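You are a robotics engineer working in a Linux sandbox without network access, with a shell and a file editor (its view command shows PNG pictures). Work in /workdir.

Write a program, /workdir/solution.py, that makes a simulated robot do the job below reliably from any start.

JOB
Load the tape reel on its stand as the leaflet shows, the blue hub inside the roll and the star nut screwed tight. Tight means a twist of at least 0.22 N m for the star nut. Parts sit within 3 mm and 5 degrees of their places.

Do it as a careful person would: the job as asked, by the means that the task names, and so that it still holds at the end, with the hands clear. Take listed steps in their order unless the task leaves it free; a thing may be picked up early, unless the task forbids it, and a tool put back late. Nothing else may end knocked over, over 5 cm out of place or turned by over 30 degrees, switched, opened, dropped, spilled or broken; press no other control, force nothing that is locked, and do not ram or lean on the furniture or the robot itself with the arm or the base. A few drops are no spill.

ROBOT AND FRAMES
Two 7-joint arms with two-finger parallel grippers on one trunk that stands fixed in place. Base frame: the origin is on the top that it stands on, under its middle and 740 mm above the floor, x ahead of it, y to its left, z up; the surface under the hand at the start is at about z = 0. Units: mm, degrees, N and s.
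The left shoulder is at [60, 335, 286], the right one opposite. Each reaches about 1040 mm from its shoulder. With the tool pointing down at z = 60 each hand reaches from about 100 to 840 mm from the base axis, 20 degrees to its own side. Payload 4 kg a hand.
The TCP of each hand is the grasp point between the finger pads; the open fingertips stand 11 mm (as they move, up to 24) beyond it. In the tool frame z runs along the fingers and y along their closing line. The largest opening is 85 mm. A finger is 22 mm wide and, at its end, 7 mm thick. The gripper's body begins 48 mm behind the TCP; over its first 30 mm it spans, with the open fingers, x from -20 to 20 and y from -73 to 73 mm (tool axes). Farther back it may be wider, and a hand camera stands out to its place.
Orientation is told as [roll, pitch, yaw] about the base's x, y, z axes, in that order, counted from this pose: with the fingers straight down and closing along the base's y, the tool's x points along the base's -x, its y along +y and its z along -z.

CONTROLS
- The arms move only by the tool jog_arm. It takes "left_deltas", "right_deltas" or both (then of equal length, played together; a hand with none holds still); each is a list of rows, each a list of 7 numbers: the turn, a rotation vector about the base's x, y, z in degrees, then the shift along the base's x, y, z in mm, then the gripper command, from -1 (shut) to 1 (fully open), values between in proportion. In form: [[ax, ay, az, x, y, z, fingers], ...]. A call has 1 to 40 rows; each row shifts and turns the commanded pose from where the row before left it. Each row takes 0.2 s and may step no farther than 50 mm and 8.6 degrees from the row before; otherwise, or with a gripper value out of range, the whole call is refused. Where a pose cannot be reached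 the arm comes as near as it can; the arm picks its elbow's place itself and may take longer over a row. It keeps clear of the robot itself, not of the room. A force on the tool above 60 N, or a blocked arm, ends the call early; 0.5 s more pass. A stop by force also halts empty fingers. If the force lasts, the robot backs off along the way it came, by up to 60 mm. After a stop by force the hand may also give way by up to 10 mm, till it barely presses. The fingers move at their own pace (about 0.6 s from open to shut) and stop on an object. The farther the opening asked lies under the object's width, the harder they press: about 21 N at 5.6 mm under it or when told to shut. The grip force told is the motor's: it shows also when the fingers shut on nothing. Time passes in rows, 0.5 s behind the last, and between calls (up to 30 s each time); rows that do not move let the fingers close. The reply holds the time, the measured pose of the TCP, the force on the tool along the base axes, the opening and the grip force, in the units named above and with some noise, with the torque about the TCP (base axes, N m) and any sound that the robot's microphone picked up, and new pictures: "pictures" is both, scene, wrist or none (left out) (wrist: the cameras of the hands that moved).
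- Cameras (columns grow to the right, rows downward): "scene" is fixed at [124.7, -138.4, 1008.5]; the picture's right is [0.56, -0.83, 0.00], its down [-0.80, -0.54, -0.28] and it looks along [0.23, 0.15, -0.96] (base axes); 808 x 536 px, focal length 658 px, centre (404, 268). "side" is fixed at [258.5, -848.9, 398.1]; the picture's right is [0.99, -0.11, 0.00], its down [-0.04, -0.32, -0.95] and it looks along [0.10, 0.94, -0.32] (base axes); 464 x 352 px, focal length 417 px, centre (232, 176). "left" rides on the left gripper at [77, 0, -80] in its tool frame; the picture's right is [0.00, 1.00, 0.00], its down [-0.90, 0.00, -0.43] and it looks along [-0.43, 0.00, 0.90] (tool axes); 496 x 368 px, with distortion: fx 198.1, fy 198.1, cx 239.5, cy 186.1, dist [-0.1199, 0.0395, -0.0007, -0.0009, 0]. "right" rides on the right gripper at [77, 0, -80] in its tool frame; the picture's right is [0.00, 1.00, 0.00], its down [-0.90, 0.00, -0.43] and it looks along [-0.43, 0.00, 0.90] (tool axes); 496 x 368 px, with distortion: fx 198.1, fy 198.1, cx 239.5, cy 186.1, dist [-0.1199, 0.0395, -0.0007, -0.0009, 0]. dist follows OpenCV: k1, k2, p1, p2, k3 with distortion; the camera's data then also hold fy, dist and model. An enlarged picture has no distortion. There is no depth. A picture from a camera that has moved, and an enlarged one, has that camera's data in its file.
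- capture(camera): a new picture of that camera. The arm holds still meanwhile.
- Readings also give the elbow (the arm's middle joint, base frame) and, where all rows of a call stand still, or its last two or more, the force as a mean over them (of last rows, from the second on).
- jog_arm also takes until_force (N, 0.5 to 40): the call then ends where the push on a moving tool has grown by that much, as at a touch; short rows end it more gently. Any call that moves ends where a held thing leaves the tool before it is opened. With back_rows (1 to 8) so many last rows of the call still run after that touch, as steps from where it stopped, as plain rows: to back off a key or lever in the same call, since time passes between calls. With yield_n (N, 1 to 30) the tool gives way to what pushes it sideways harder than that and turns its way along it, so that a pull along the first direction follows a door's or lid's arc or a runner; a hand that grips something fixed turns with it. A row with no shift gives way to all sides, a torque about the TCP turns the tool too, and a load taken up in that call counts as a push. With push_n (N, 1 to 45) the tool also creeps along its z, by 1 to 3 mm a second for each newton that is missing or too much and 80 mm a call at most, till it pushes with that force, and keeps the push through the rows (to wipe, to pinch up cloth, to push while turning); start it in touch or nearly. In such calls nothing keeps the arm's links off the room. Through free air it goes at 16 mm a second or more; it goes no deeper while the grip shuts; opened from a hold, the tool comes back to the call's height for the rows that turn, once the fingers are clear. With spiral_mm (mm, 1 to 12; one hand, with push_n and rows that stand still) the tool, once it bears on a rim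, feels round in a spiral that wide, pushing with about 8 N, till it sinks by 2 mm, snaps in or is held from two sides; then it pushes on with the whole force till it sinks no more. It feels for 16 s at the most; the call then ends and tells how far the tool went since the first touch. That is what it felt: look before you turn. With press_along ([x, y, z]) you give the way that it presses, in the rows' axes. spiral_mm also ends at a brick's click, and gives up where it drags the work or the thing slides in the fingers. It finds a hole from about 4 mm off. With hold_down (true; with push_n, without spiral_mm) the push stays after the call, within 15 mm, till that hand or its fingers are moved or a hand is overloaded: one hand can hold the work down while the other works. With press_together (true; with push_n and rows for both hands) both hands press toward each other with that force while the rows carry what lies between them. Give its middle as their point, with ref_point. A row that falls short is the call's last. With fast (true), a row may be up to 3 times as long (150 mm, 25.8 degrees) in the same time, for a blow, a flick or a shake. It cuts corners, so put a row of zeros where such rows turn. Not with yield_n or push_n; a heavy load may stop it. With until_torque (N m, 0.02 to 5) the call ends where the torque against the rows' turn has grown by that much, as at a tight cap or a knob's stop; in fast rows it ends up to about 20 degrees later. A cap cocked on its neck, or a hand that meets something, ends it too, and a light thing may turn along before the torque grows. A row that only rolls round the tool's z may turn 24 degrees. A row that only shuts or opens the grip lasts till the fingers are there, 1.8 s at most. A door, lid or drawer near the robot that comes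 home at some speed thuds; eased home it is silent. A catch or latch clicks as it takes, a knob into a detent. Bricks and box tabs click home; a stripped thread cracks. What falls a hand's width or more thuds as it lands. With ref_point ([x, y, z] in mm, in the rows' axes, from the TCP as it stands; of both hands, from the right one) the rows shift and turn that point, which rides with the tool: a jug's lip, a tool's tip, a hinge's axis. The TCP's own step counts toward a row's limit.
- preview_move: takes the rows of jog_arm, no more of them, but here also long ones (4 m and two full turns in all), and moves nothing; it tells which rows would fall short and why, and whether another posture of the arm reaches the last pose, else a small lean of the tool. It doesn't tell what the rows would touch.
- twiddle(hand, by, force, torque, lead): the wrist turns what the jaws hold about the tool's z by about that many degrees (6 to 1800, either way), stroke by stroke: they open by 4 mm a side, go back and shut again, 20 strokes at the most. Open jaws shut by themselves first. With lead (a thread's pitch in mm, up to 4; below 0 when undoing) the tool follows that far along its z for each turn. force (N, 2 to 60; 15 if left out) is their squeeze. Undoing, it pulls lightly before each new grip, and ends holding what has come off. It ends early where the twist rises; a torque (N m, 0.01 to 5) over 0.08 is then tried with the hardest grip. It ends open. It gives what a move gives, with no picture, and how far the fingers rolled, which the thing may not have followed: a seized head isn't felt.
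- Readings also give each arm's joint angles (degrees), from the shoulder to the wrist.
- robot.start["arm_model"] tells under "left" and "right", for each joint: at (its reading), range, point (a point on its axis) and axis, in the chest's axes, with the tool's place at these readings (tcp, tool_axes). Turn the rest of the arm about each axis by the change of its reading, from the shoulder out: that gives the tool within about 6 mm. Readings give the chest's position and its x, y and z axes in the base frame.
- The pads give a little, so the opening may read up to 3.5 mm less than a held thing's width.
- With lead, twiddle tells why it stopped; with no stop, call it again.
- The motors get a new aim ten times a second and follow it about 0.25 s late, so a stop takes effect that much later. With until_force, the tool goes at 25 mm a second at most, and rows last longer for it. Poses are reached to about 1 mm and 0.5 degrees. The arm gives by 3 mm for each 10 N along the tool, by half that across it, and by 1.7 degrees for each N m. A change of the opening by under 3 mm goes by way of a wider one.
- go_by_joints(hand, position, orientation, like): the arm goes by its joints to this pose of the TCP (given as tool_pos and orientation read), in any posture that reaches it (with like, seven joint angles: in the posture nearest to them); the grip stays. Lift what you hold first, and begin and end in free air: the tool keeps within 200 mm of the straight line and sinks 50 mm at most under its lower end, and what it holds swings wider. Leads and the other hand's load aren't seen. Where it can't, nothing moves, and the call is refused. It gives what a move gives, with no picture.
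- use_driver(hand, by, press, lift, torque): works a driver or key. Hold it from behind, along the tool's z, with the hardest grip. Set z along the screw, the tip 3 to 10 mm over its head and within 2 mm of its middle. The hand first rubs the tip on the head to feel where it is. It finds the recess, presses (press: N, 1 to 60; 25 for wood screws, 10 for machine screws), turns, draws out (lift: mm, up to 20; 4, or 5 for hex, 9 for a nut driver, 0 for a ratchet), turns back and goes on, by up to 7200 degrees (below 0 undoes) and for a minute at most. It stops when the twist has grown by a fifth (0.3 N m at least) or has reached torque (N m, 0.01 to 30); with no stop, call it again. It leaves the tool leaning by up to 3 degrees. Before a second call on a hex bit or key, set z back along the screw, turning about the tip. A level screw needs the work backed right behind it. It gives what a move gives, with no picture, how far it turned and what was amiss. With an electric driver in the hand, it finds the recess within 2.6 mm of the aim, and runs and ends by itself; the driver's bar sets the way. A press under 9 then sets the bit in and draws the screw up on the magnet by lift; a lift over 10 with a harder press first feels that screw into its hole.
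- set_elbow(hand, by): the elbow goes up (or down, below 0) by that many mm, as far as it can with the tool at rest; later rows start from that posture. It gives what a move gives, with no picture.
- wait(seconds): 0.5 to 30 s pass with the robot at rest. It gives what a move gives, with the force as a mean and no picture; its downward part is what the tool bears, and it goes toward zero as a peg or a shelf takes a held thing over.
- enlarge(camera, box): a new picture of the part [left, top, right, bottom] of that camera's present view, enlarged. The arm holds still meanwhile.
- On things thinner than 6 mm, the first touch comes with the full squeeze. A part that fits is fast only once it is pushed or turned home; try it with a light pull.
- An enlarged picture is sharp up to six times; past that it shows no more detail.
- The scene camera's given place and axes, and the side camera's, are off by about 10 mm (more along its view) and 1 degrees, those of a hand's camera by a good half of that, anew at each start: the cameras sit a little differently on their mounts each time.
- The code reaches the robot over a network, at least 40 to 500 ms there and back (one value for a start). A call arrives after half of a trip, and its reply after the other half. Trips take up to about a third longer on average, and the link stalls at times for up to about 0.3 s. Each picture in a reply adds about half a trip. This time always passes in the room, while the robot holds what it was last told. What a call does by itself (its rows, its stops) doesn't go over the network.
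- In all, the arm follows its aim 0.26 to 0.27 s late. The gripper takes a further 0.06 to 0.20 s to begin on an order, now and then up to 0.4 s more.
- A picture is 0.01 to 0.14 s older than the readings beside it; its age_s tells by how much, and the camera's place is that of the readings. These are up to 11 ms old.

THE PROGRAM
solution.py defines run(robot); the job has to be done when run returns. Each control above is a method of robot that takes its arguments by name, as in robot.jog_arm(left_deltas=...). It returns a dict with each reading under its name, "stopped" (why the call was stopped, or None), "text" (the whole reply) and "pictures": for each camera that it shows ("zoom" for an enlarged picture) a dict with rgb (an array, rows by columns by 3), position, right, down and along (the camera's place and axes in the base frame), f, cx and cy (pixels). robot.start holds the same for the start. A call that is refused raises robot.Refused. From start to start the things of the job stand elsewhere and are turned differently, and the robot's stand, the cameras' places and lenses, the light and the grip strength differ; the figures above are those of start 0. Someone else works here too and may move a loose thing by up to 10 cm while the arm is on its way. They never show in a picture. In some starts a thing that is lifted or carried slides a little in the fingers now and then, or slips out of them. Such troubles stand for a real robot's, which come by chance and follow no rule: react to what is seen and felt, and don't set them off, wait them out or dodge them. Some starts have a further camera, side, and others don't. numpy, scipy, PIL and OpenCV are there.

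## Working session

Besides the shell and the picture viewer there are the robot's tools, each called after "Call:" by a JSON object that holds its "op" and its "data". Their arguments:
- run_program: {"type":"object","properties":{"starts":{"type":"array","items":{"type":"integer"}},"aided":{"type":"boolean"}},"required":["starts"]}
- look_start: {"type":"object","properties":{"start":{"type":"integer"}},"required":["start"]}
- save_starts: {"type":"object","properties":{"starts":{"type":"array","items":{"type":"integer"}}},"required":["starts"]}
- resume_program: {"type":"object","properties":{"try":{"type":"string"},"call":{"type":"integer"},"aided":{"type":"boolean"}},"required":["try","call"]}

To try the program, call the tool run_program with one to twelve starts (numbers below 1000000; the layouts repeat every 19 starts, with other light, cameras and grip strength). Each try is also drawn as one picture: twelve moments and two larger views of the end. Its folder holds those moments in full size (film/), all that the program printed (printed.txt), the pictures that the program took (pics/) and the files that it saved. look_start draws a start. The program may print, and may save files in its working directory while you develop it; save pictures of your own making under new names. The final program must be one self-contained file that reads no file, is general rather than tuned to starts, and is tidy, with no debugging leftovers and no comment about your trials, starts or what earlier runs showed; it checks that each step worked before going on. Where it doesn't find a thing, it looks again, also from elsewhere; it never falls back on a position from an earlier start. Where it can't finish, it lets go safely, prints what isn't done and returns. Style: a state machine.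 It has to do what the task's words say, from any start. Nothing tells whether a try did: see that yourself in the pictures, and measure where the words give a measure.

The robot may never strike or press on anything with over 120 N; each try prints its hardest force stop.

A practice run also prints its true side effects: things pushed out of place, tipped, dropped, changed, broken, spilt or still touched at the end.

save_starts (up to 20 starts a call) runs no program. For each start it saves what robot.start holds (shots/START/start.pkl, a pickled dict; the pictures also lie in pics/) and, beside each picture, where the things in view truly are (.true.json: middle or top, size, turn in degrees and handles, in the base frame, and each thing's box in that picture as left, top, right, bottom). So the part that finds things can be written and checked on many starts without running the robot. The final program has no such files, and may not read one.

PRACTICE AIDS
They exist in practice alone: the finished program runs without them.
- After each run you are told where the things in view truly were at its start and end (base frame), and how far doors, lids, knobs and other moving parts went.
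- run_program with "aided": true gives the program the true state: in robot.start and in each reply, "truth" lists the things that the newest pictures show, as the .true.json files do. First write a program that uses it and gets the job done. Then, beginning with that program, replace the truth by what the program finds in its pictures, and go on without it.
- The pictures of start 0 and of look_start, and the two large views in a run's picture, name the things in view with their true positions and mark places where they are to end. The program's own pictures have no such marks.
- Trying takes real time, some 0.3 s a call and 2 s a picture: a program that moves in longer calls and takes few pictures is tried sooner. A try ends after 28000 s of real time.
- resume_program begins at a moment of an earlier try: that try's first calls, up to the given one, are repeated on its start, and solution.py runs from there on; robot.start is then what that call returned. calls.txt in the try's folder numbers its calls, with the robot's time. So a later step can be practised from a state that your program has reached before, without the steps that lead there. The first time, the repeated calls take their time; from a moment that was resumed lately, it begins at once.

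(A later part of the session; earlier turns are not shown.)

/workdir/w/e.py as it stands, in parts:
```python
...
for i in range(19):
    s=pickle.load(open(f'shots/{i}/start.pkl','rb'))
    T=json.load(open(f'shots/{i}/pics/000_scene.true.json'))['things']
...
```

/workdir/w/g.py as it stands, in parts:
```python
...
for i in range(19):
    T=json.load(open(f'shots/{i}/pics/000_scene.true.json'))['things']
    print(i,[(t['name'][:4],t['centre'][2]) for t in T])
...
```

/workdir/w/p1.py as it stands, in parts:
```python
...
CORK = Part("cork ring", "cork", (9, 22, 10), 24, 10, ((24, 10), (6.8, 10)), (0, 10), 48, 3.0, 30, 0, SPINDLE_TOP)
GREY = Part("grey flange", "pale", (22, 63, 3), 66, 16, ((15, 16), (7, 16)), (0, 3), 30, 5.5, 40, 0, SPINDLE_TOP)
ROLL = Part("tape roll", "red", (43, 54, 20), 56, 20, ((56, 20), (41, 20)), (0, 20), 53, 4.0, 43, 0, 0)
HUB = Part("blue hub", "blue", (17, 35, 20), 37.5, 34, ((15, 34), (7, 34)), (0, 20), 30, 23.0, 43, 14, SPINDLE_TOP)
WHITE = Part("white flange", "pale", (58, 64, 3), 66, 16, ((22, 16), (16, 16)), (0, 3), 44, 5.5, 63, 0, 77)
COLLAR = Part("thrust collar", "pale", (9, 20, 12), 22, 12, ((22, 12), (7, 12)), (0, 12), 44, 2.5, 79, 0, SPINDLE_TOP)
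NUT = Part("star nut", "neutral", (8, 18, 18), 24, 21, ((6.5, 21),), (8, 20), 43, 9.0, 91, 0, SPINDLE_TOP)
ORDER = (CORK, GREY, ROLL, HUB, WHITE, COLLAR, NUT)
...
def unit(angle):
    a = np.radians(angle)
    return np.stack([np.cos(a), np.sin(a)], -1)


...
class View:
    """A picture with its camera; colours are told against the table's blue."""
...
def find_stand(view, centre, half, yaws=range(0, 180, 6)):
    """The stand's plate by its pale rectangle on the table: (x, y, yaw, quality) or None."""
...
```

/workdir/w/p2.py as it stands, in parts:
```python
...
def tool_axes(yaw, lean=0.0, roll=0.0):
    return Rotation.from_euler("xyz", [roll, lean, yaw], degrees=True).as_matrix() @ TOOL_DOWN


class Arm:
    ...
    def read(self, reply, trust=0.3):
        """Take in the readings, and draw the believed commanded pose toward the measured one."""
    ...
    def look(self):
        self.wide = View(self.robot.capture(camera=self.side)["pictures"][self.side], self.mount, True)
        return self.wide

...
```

View /workdir/w/m0.png

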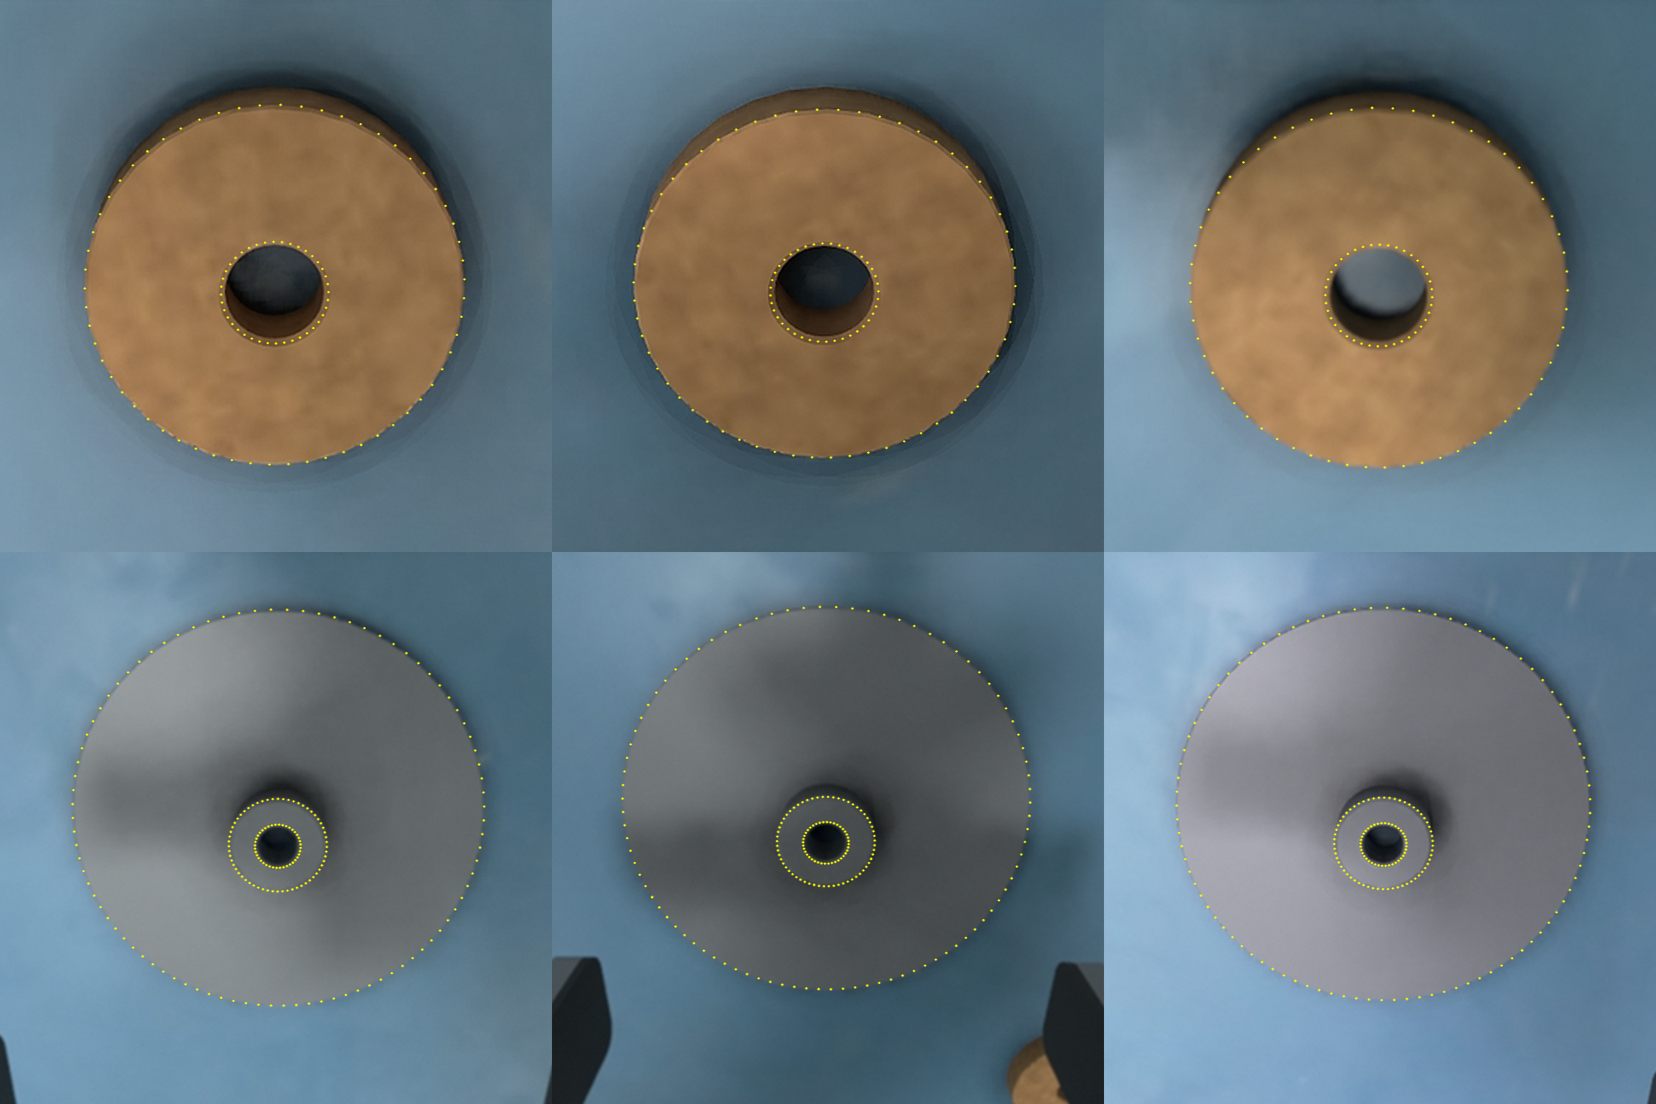

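View /workdir/w/m1.png

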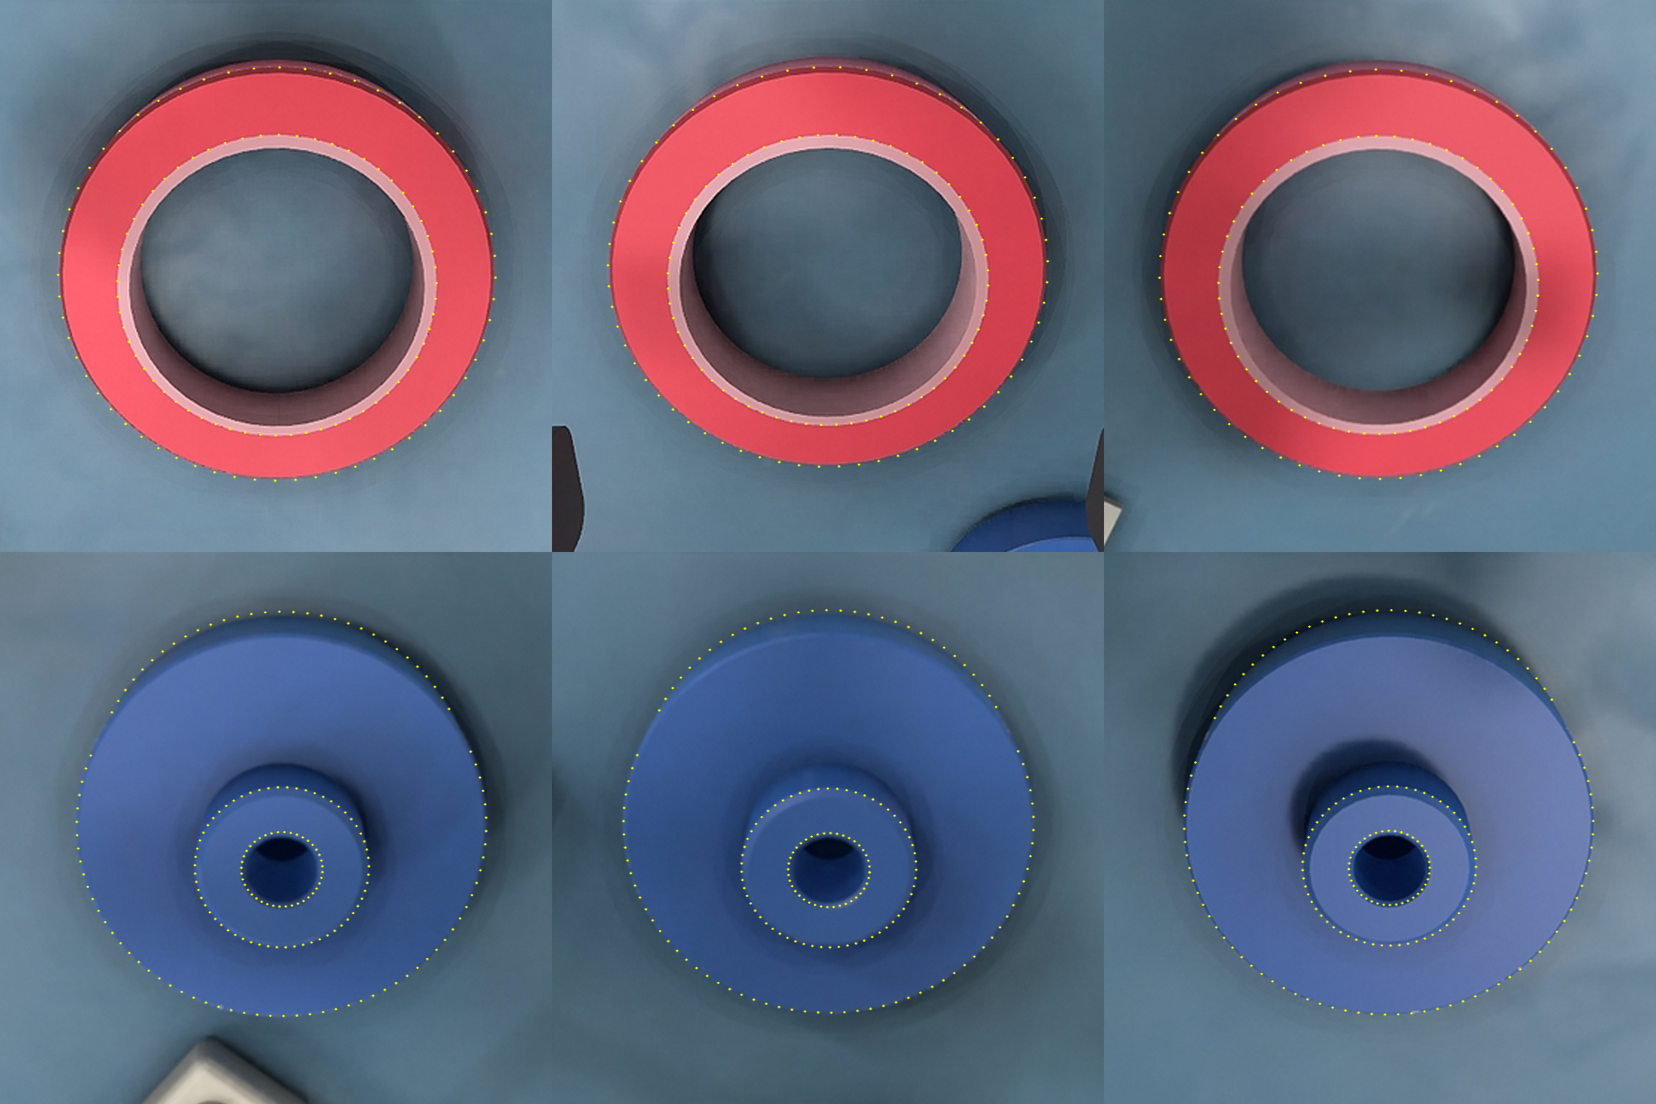

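View /workdir/w/m2.png

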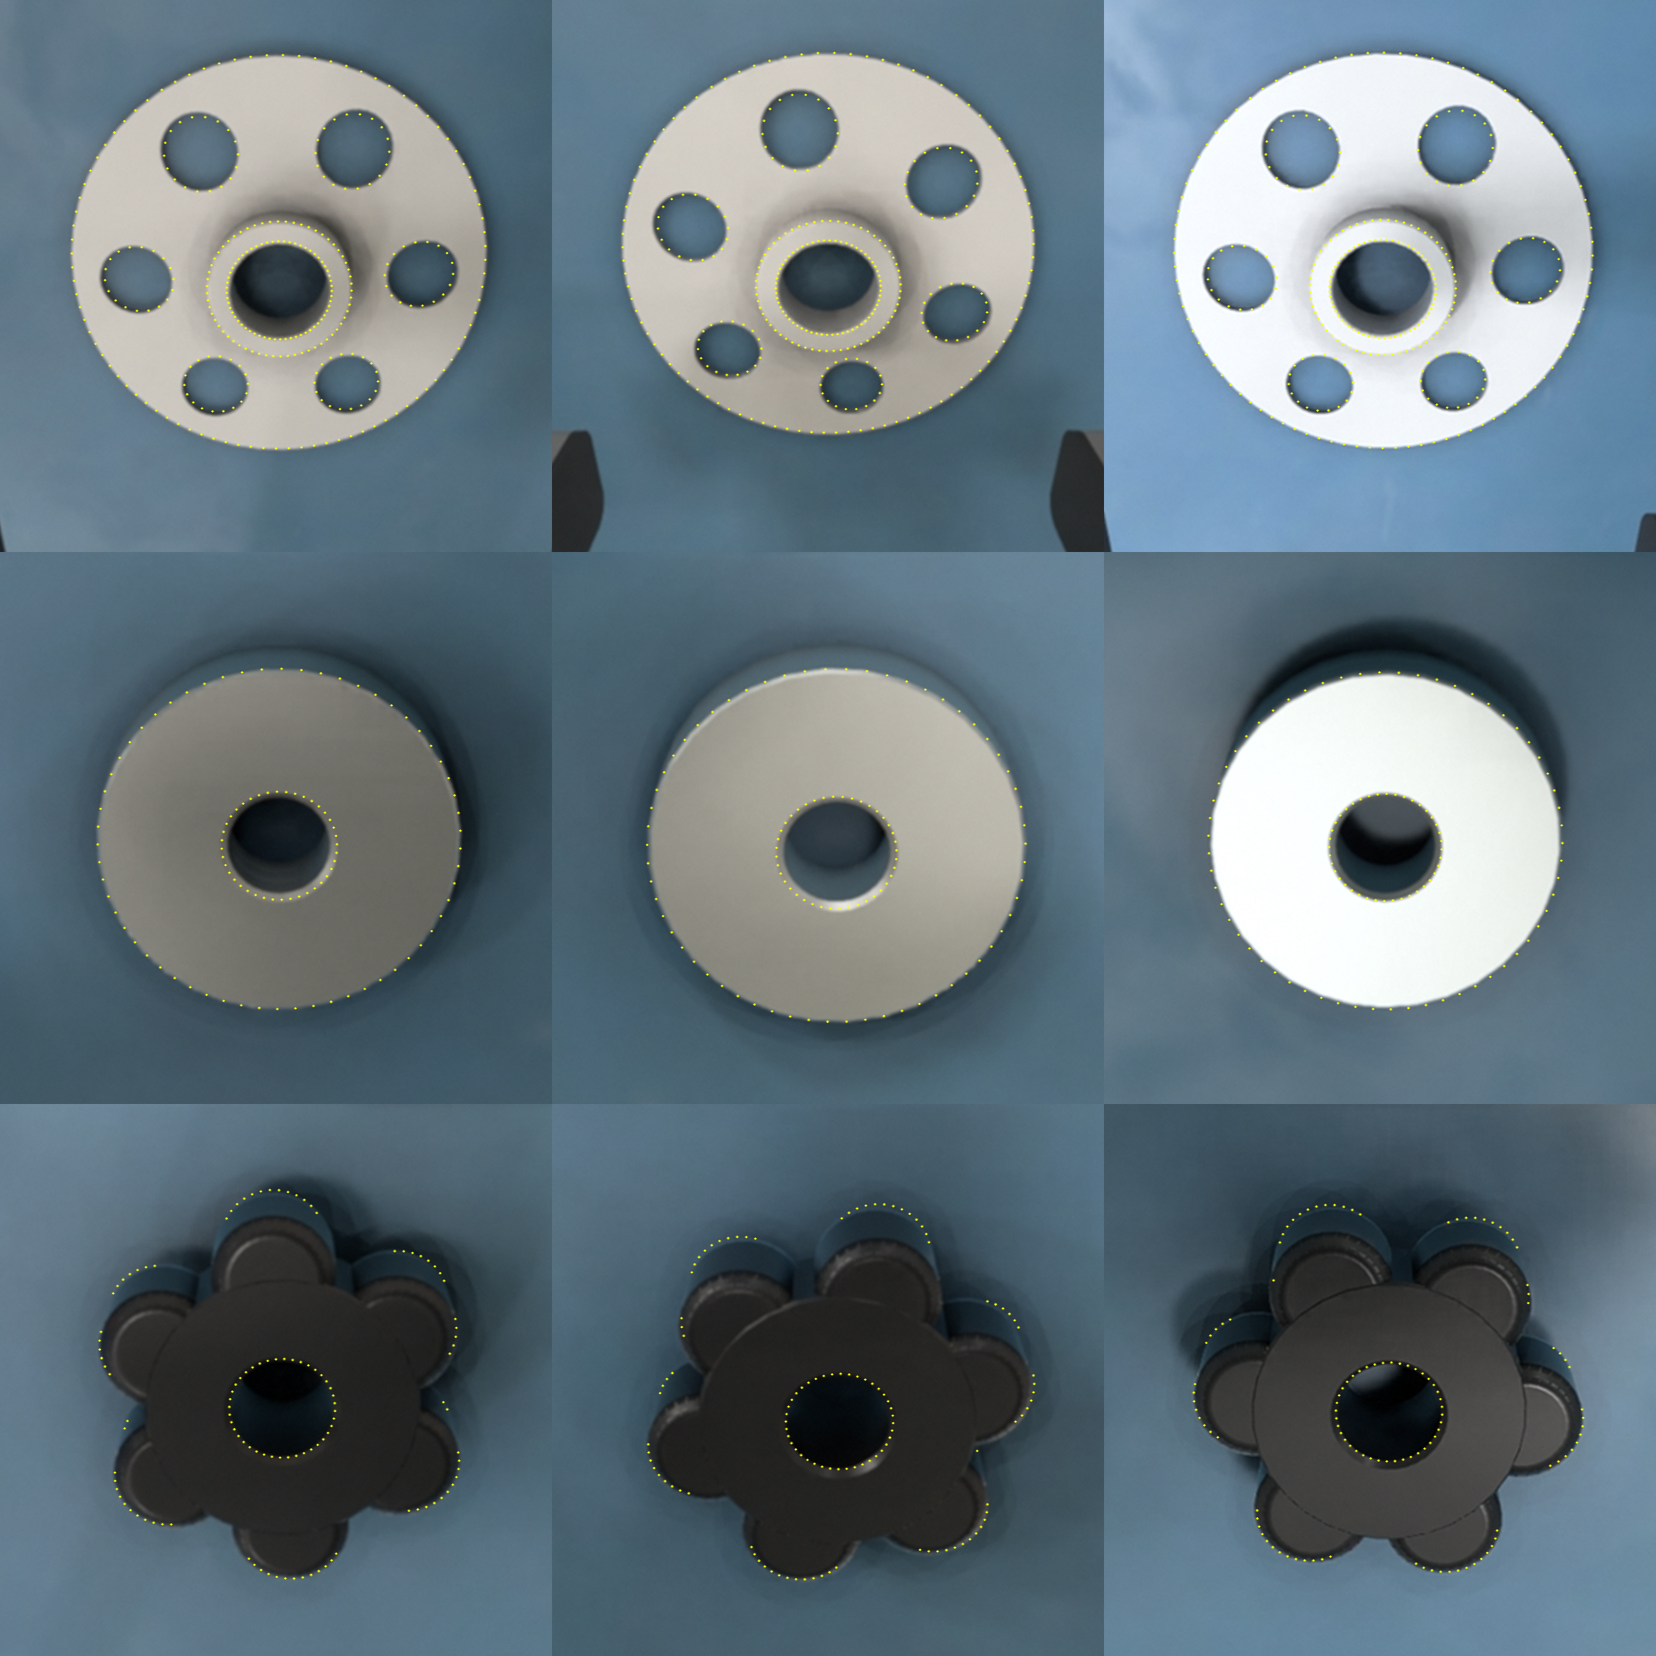

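```bash
cd /workdir; cat > w/lay.py <<'EOF'
exec(open('w/p1.py').read())
import pickle,json
from PIL import Image
col={'cork':(170,110,60),'grey':(120,120,120),'fres':(230,60,70),'blue':(50,80,220),'whit':(200,200,190),'thru':(150,170,150),'star':(0,0,0)}
ims=[];ST={}
for i in range(19):
    s=pickle.load(open(f'shots/{i}/start.pkl','rb'))
    T=json.load(open(f'shots/{i}/pics/000_scene.true.json'))['things']
    st=max([x for x in (find_stand(View(s['pictures'][c],on_hand=c!='scene'),np.array([450,50.]),300) for c in ('scene','left','right')) if x is not None],key=lambda s:s[3])
    ST[i]=st
    im=np.full((340,420,3),255,np.uint8); k=0.33
    P=lambda x,y:(int(210-y*k),int(330-x*k))
    for sg in (1,-1):
        cv2.circle(im,P(60,333*sg),int(700*k),(200,230,200),1); cv2.circle(im,P(60,333*sg),int(255*k),(230,200,200),1)
    for t in T:
        x,y,_=t['centre']
        if t['name'][:4] in col: cv2.circle(im,P(x,y),int(t['size'][0]/2*k),col[t['name'][:4]],-1)
        else:
            a,b=t['size'][:2]; u,v=unit(t['yaw']),unit(t['yaw']+90)
            cv2.polylines(im,[np.array([P(*(np.array([x,y])+p*a/2*u+q*b/2*v)) for p,q in((1,1),(1,-1),(-1,-1),(-1,1))])],True,(0,0,0))
            print(i,t['centre'],t['size'],t['yaw'],st.round())
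    cv2.circle(im,P(*st[:2]),int(66*k),(0,160,0),2); cv2.putText(im,str(i),(5,20),0,.7,(0,0,0),2); cv2.rectangle(im,(0,0),(419,339),(0,0,0))
    ims.append(im)
pickle.dump(ST,open('w/stands.pkl','wb'))
ims.append(np.zeros_like(im))
Image.fromarray(np.vstack([np.hstack(ims[j*4:j*4+4]) for j in range(5)])).save('w/t.png')
V=pickle.load(open('runs/007_start0/views.pkl','rb'))
print([(v['tag'],v['side'],v['gap']) for v in V])
EOF
python w/lay.py
```

```text
0 [658.0, -108.0, 133.0] [420.0, 193.0, 265.0] -87.0 [ 321. -100.   90.    1.]
1 [649.0, 177.0, 133.0] [420.0, 193.0, 265.0] -87.0 [333. 191.  90.   1.]
2 [455.0, 311.0, 133.0] [420.0, 193.0, 265.0] 5.0 [450. -13.   0.   1.]
3 [659.0, 33.0, 133.0] [420.0, 193.0, 265.0] -86.0 [339.  98.  90.   1.]
4 [632.0, 155.0, 133.0] [420.0, 193.0, 265.0] -81.0 [324.  86.  90.   1.]
5 [408.0, 313.0, 133.0] [420.0, 193.0, 265.0] -5.0 [462.  -7.   0.   1.]
6 [435.0, 317.0, 133.0] [420.0, 193.0, 265.0] -4.0 [474. -16.   0.   1.]
7 [654.0, 117.0, 133.0] [420.0, 193.0, 265.0] -89.0 [321. 101.  90.   1.]
8 [660.0, 61.0, 133.0] [420.0, 193.0, 265.0] -93.0 [327.  92.  90.   1.]
9 [580.0, 67.0, 133.0] [420.0, 193.0, 265.0] -89.0 [285. 125.  90.   1.]
10 [500.0, -320.0, 133.0] [420.0, 193.0, 265.0] -177.0 [540.  20.   0.   1.]
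11 [668.0, 119.0, 133.0] [420.0, 193.0, 265.0] -86.0 [342.  98.  90.   1.]
12 [529.0, 282.0, 133.0] [420.0, 193.0, 265.0] -3.0 [456. -22.   0.   1.]
13 [643.0, 199.0, 133.0] [420.0, 193.0, 265.0] -82.0 [342.  98.  90.   1.]
14 [648.0, 248.0, 133.0] [420.0, 193.0, 265.0] -95.0 [324. 179.  90.   1.]
15 [576.0, 305.0, 133.0] [420.0, 193.0, 265.0] 6.0 [453. -13.   0.   1.]
16 [423.0, 300.0, 133.0] [420.0, 193.0, 265.0] 8.0 [456. -19.   0.   1.]
17 [515.0, 308.0, 133.0] [420.0, 193.0, 265.0] -2.0 [471. -37.   0.   1.]
18 [453.0, -281.0, 133.0] [420.0, 193.0, 265.0] -179.0 [528.  14.   0.   1.]
[('low cork brake ring', 'left', 66.4), ('hand cork brake ring', 'left', 48.0), ('placed cork brake ring', 'left', 85.2), ('low grey flange', 'left', 47.9), ('hand grey flange', 'left', 28.9), ('placed grey flange', 'left', 85.1), ('low fresh tape roll', 'left', 35.5), ('hand fresh tape roll', 'left', 52.8), ('placed fresh tape roll', 'left', 85.2), ('low blue core hub', 'right', 48.0), ('hand blue core hub', 'right', 29.9), ('placed blue core hub', 'right', 84.9), ('low white flange', 'right', 62.1), ('hand white flange', 'right', 43.0), ('placed white flange', 'right', 85.1), ('low thrust collar', 'right', 62.5), ('hand thrust collar', 'right', 43.1), ('placed thrust collar', 'right', 84.8), ('low star nut', 'right', 60.9), ('hand star nut', 'right', 43.6)]
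```

View /workdir/w/t.png

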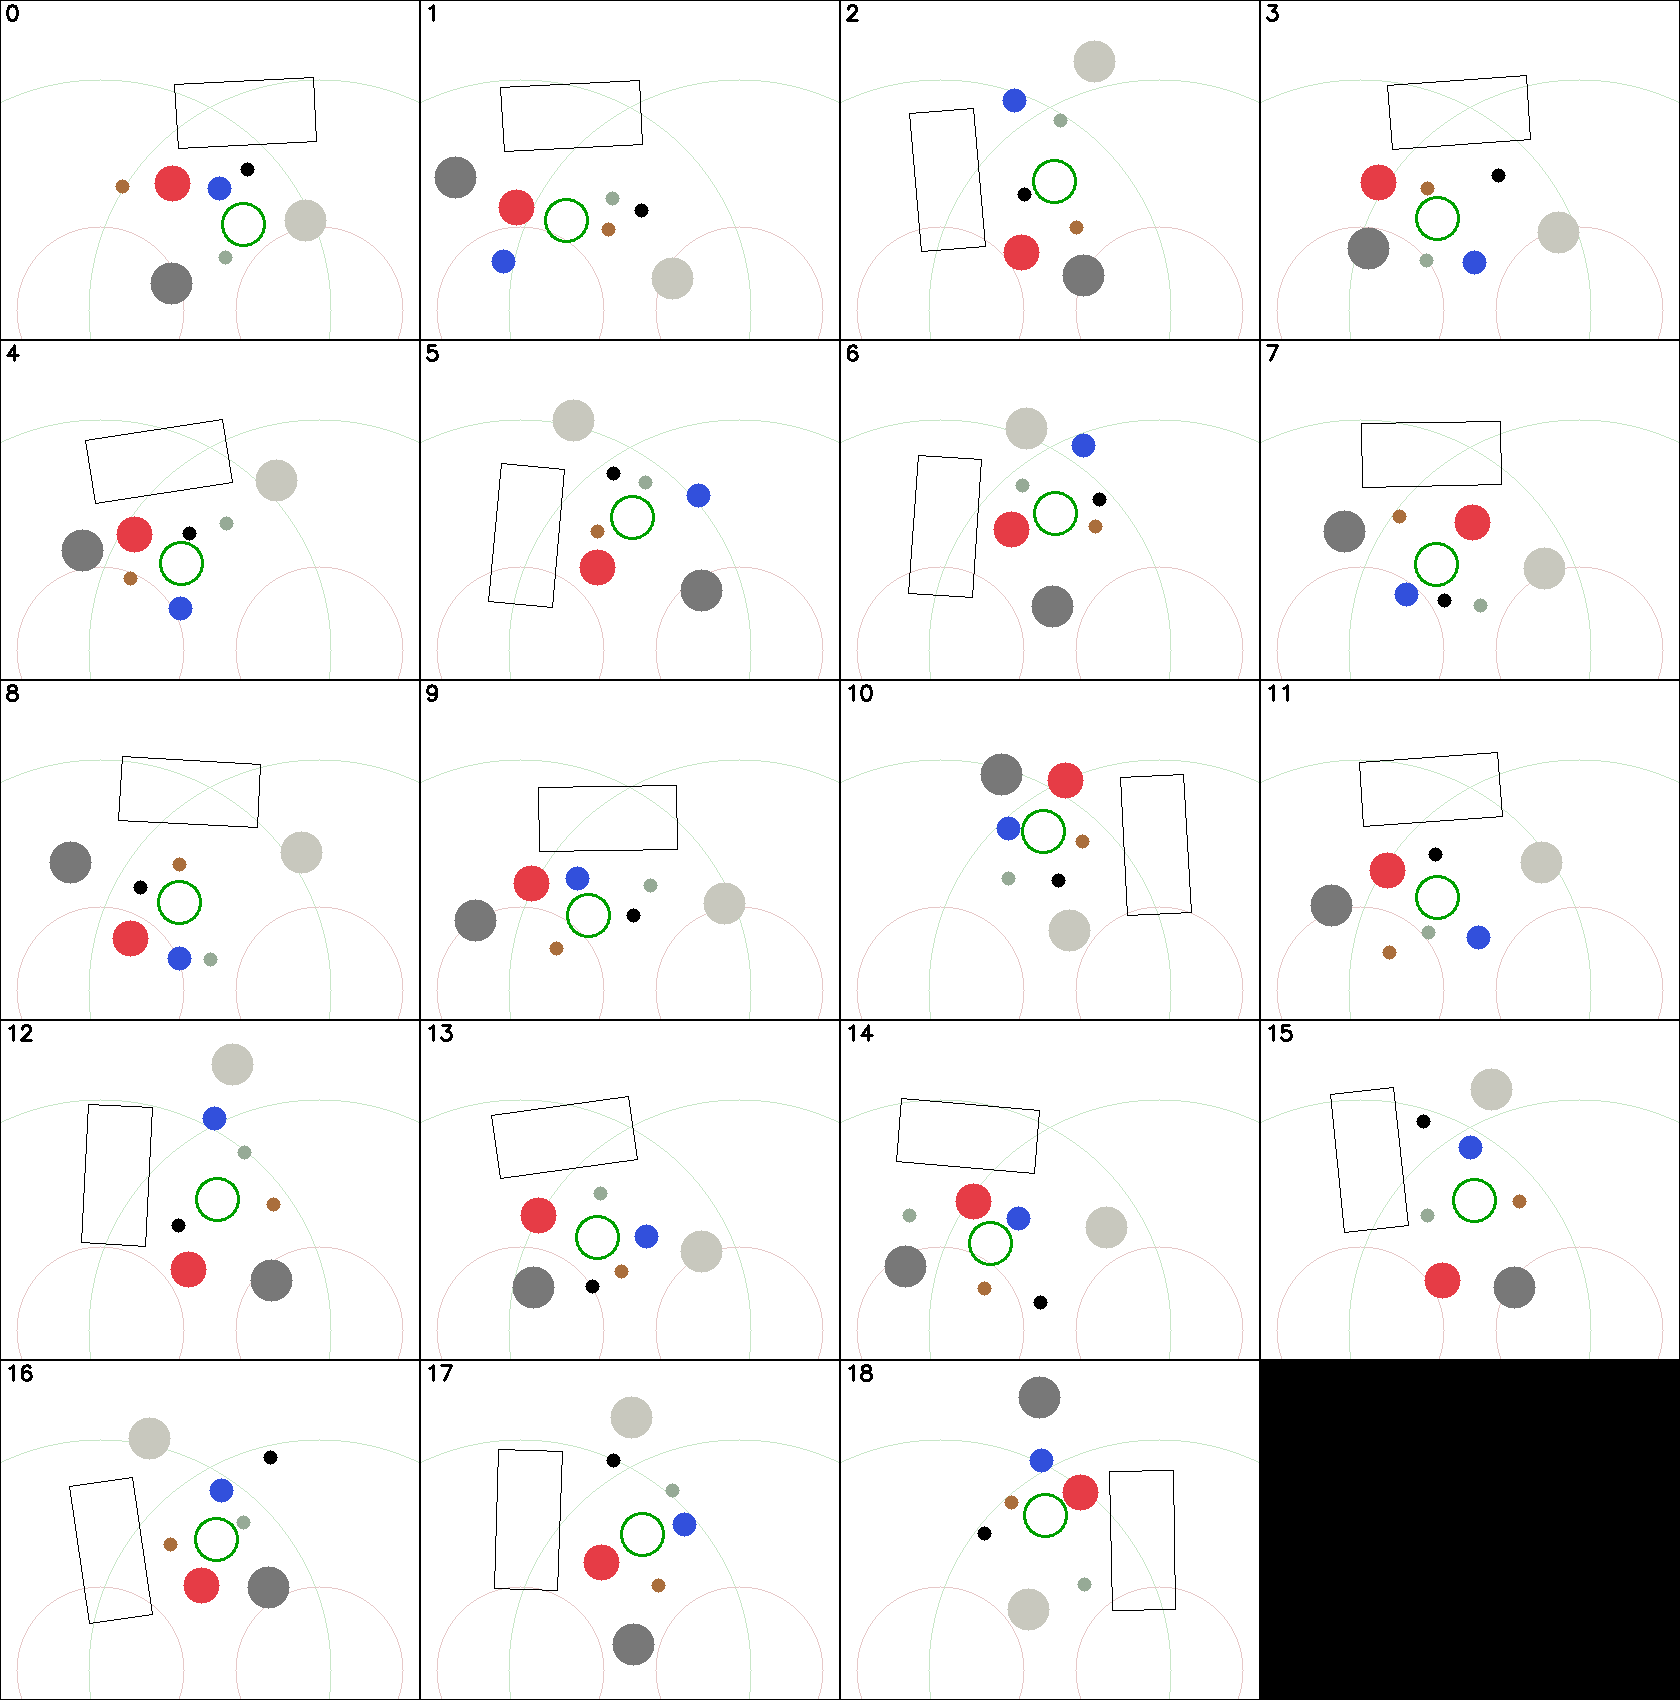

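```bash
cd /workdir; python - <<'EOF'
import pickle,numpy as np
from PIL import Image
ims=[];w=[]
for k in (0,2,8,18):
    D=pickle.load(open(f'runs/012_start{k}/data.pkl','rb'))
    ims.append(np.asarray(Image.fromarray(D['scene']['rgb']).resize((808,536))))
    w.append(np.hstack([np.asarray(Image.fromarray(D['parked'][s]['rgb']).resize((404,300))) for s in ('left','right')]))
Image.fromarray(np.vstack([np.hstack(ims[:2]),np.hstack(w[:2]),np.hstack(ims[2:]),np.hstack(w[2:])])).save('w/t.png')
EOF
```

```text
(no output)
```

View /workdir/w/t.png

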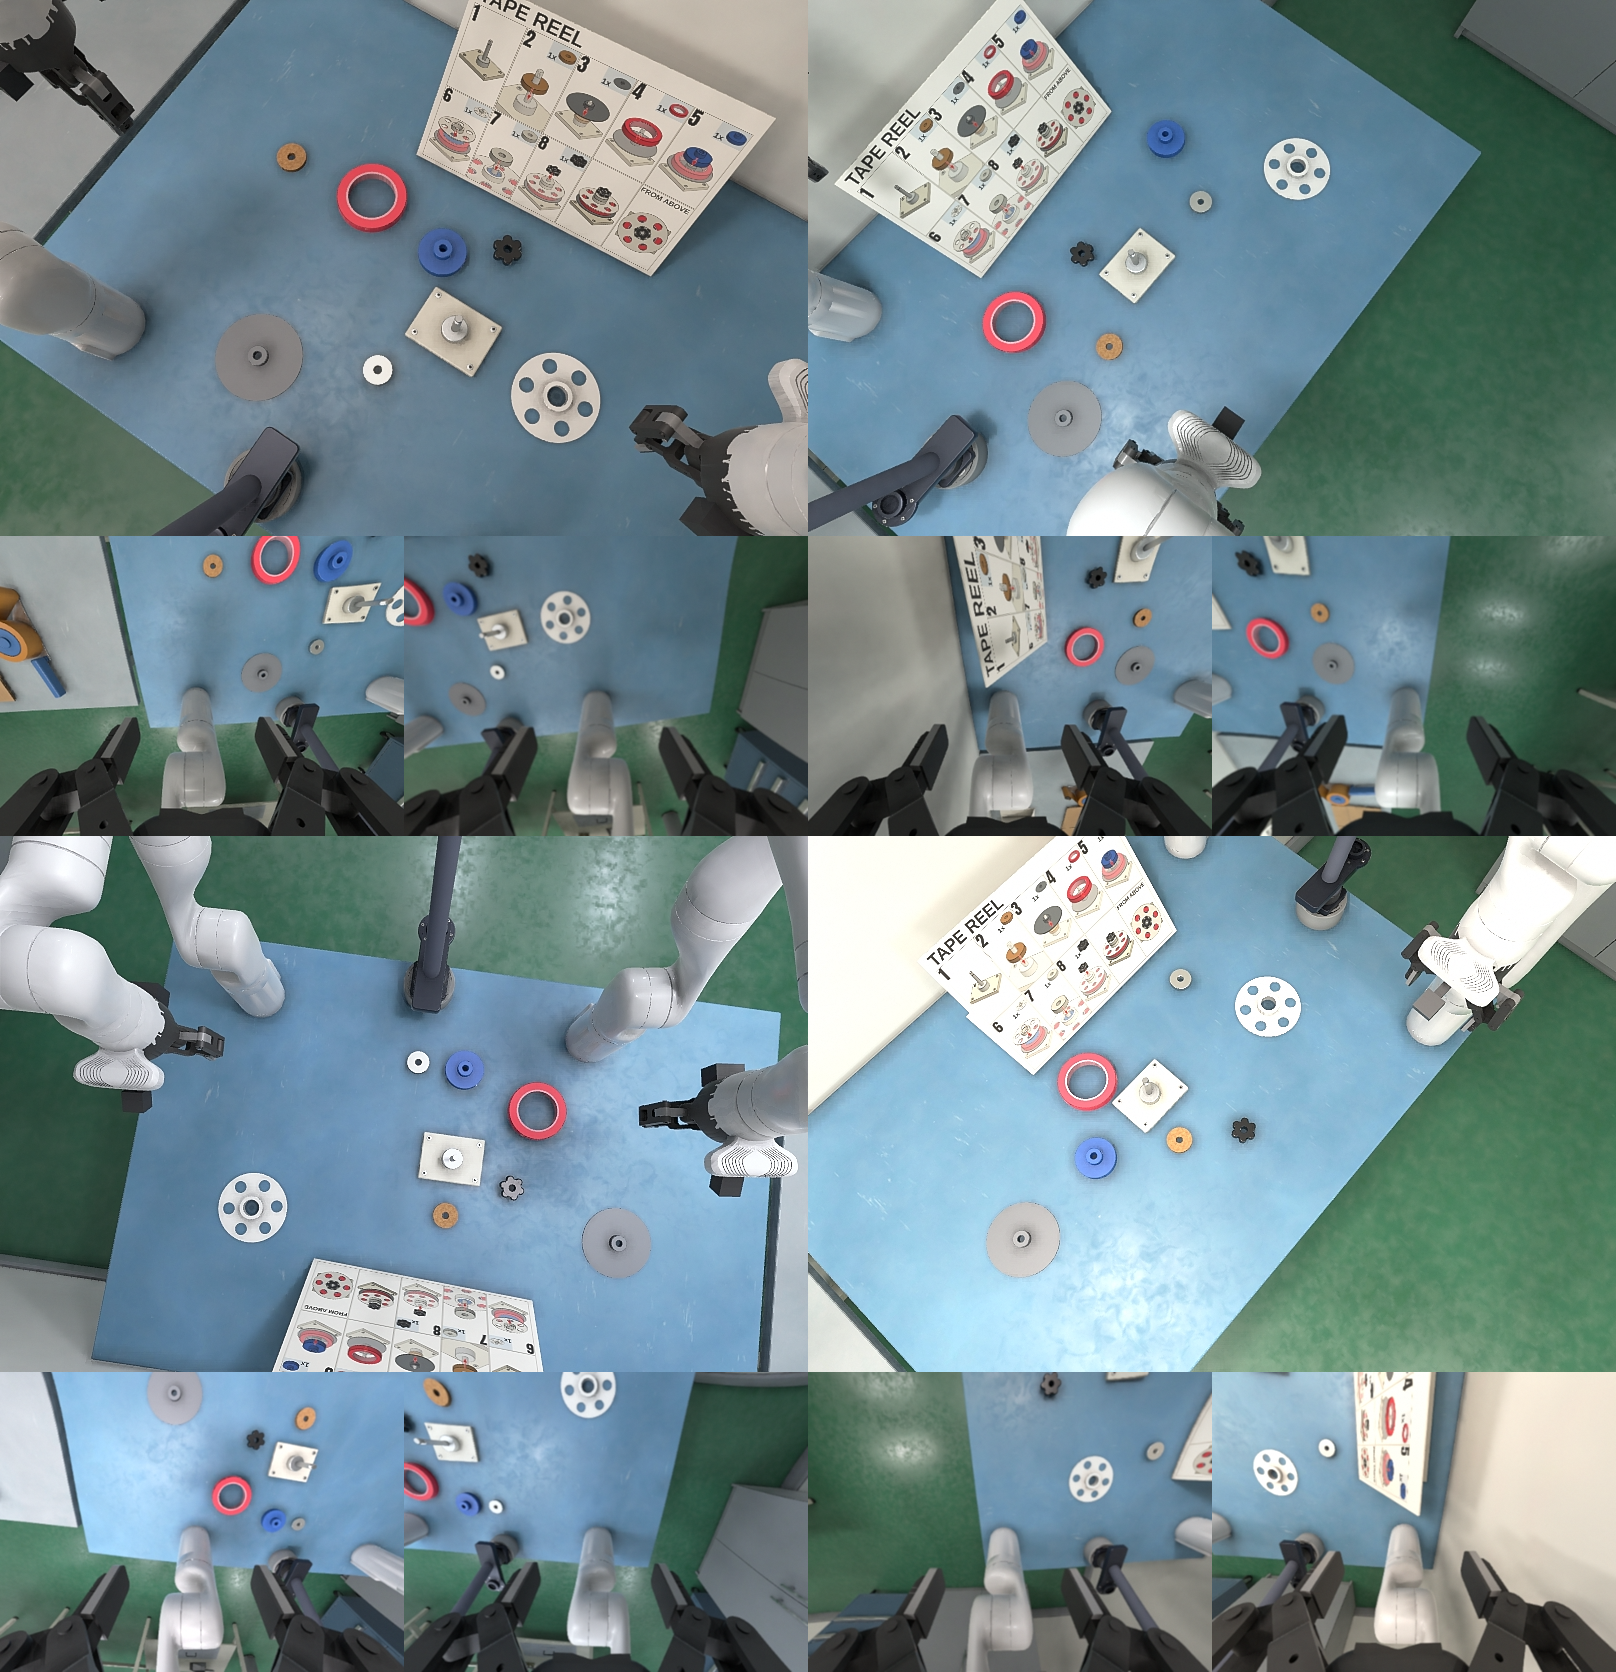

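```bash
cd /workdir; cat > w/i.py <<'EOF'
exec(open('w/p1.py').read()); exec(open('w/p2.py').read())
import pickle,json,sys,time
from PIL import Image
np.set_printoptions(precision=2,suppress=True,linewidth=200)
_,M=pickle.load(open('w/parts.pkl','rb'))
V=pickle.load(open('runs/007_start0/views.pkl','rb'))
KEY={CORK:'cork',GREY:'grey',ROLL:'roll',HUB:'hub',WHITE:'white',COLLAR:'collar',NUT:'nut'}
rows={'low':[],'hand':[],'placed':[]}
for q in V:
    kind=q['tag'].split()[0]; p=[p for p in ORDER if KEY[p] in q['tag']][0]
    m,st=M[0,q['side']]
    pic=q['zoom'] if q['zoom'] is not None else q['wide']
    v=View(pic,m,True); P=np.array(q['p']); A=tool_axes(q['rpy'][2],q['rpy'][1],q['rpy'][0]); gap=q['gap']
    print(q['tag'],P,q['rpy'],pic['f'])
    rows[kind].append(cv2.resize(pic['rgb'],(496,368)))
for k in rows: rows[k]+= [np.zeros((368,496,3),np.uint8)]*(8-len(rows[k]))
Image.fromarray(np.vstack([np.hstack(rows[k][j:j+4]) for k in ('hand','placed') for j in (0,4)])).save('w/t.png')
EOF
python w/i.py
```

```text
low cork brake ring [433.8 264.9  54.4] [0. 0. 0.] 254.4
hand cork brake ring [ 331.8 -110.2  129.1] [0. 0. 0.] 256.3
placed cork brake ring [ 331.9 -111.2  148.4] [0.  0.  0.1] 303.8
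low grey flange [140.1 115.9  59.4] [-0.2  0.  89.9] 254.3
hand grey flange [ 332.1 -109.9  134.1] [-0.1  0.  89.9] 255.9
placed grey flange [ 331.1 -110.5  150.9] [-0.1 -0.1 90.2] 303.8
low fresh tape roll [445.4 114.   54. ] [0.1 0.  0.2] 255.1
hand fresh tape roll [ 332.1 -109.1  130.2] [0.1 0.  0.2] 255.6
placed fresh tape roll [ 331.3 -110.   151. ] [0.  0.  0.2] 304.6
low blue core hub [428.2 -28.2  76. ] [ -0.1  -0.1 -90.1] 254.9
hand blue core hub [ 332.1 -110.5  151.3] [ -0.1  -0.1 -90.2] 255.2
placed blue core hub [ 332.5 -109.9  149.8] [  0.   -0.1 -90.2] 304.4
low white flange [ 331.1 -289.2   57. ] [  0.   -0.1 -90.2] 254.4
hand white flange [ 332.2 -110.2  132.7] [ -0.1  -0.1 -90.1] 256.1
placed white flange [ 331.7 -110.6  151.7] [ -0.1  -0.1 -90.1] 304.4
low thrust collar [219.8 -45.6  54.7] [ -0.1  -0.1 -90.1] 254.4
hand thrust collar [ 332.3 -109.6  130.4] [ -0.1  -0.1 -90.1] 255.6
placed thrust collar [ 332.  -110.3  149.1] [ -0.1  -0.1 -90.1] 304.4
low star nut [ 484.7 -113.    61.1] [  0.1  -0.1 -89.1] 254.9
hand star nut [ 331.4 -107.2  140.6] [ -1.2   1.6 -88.8] 255.9
```

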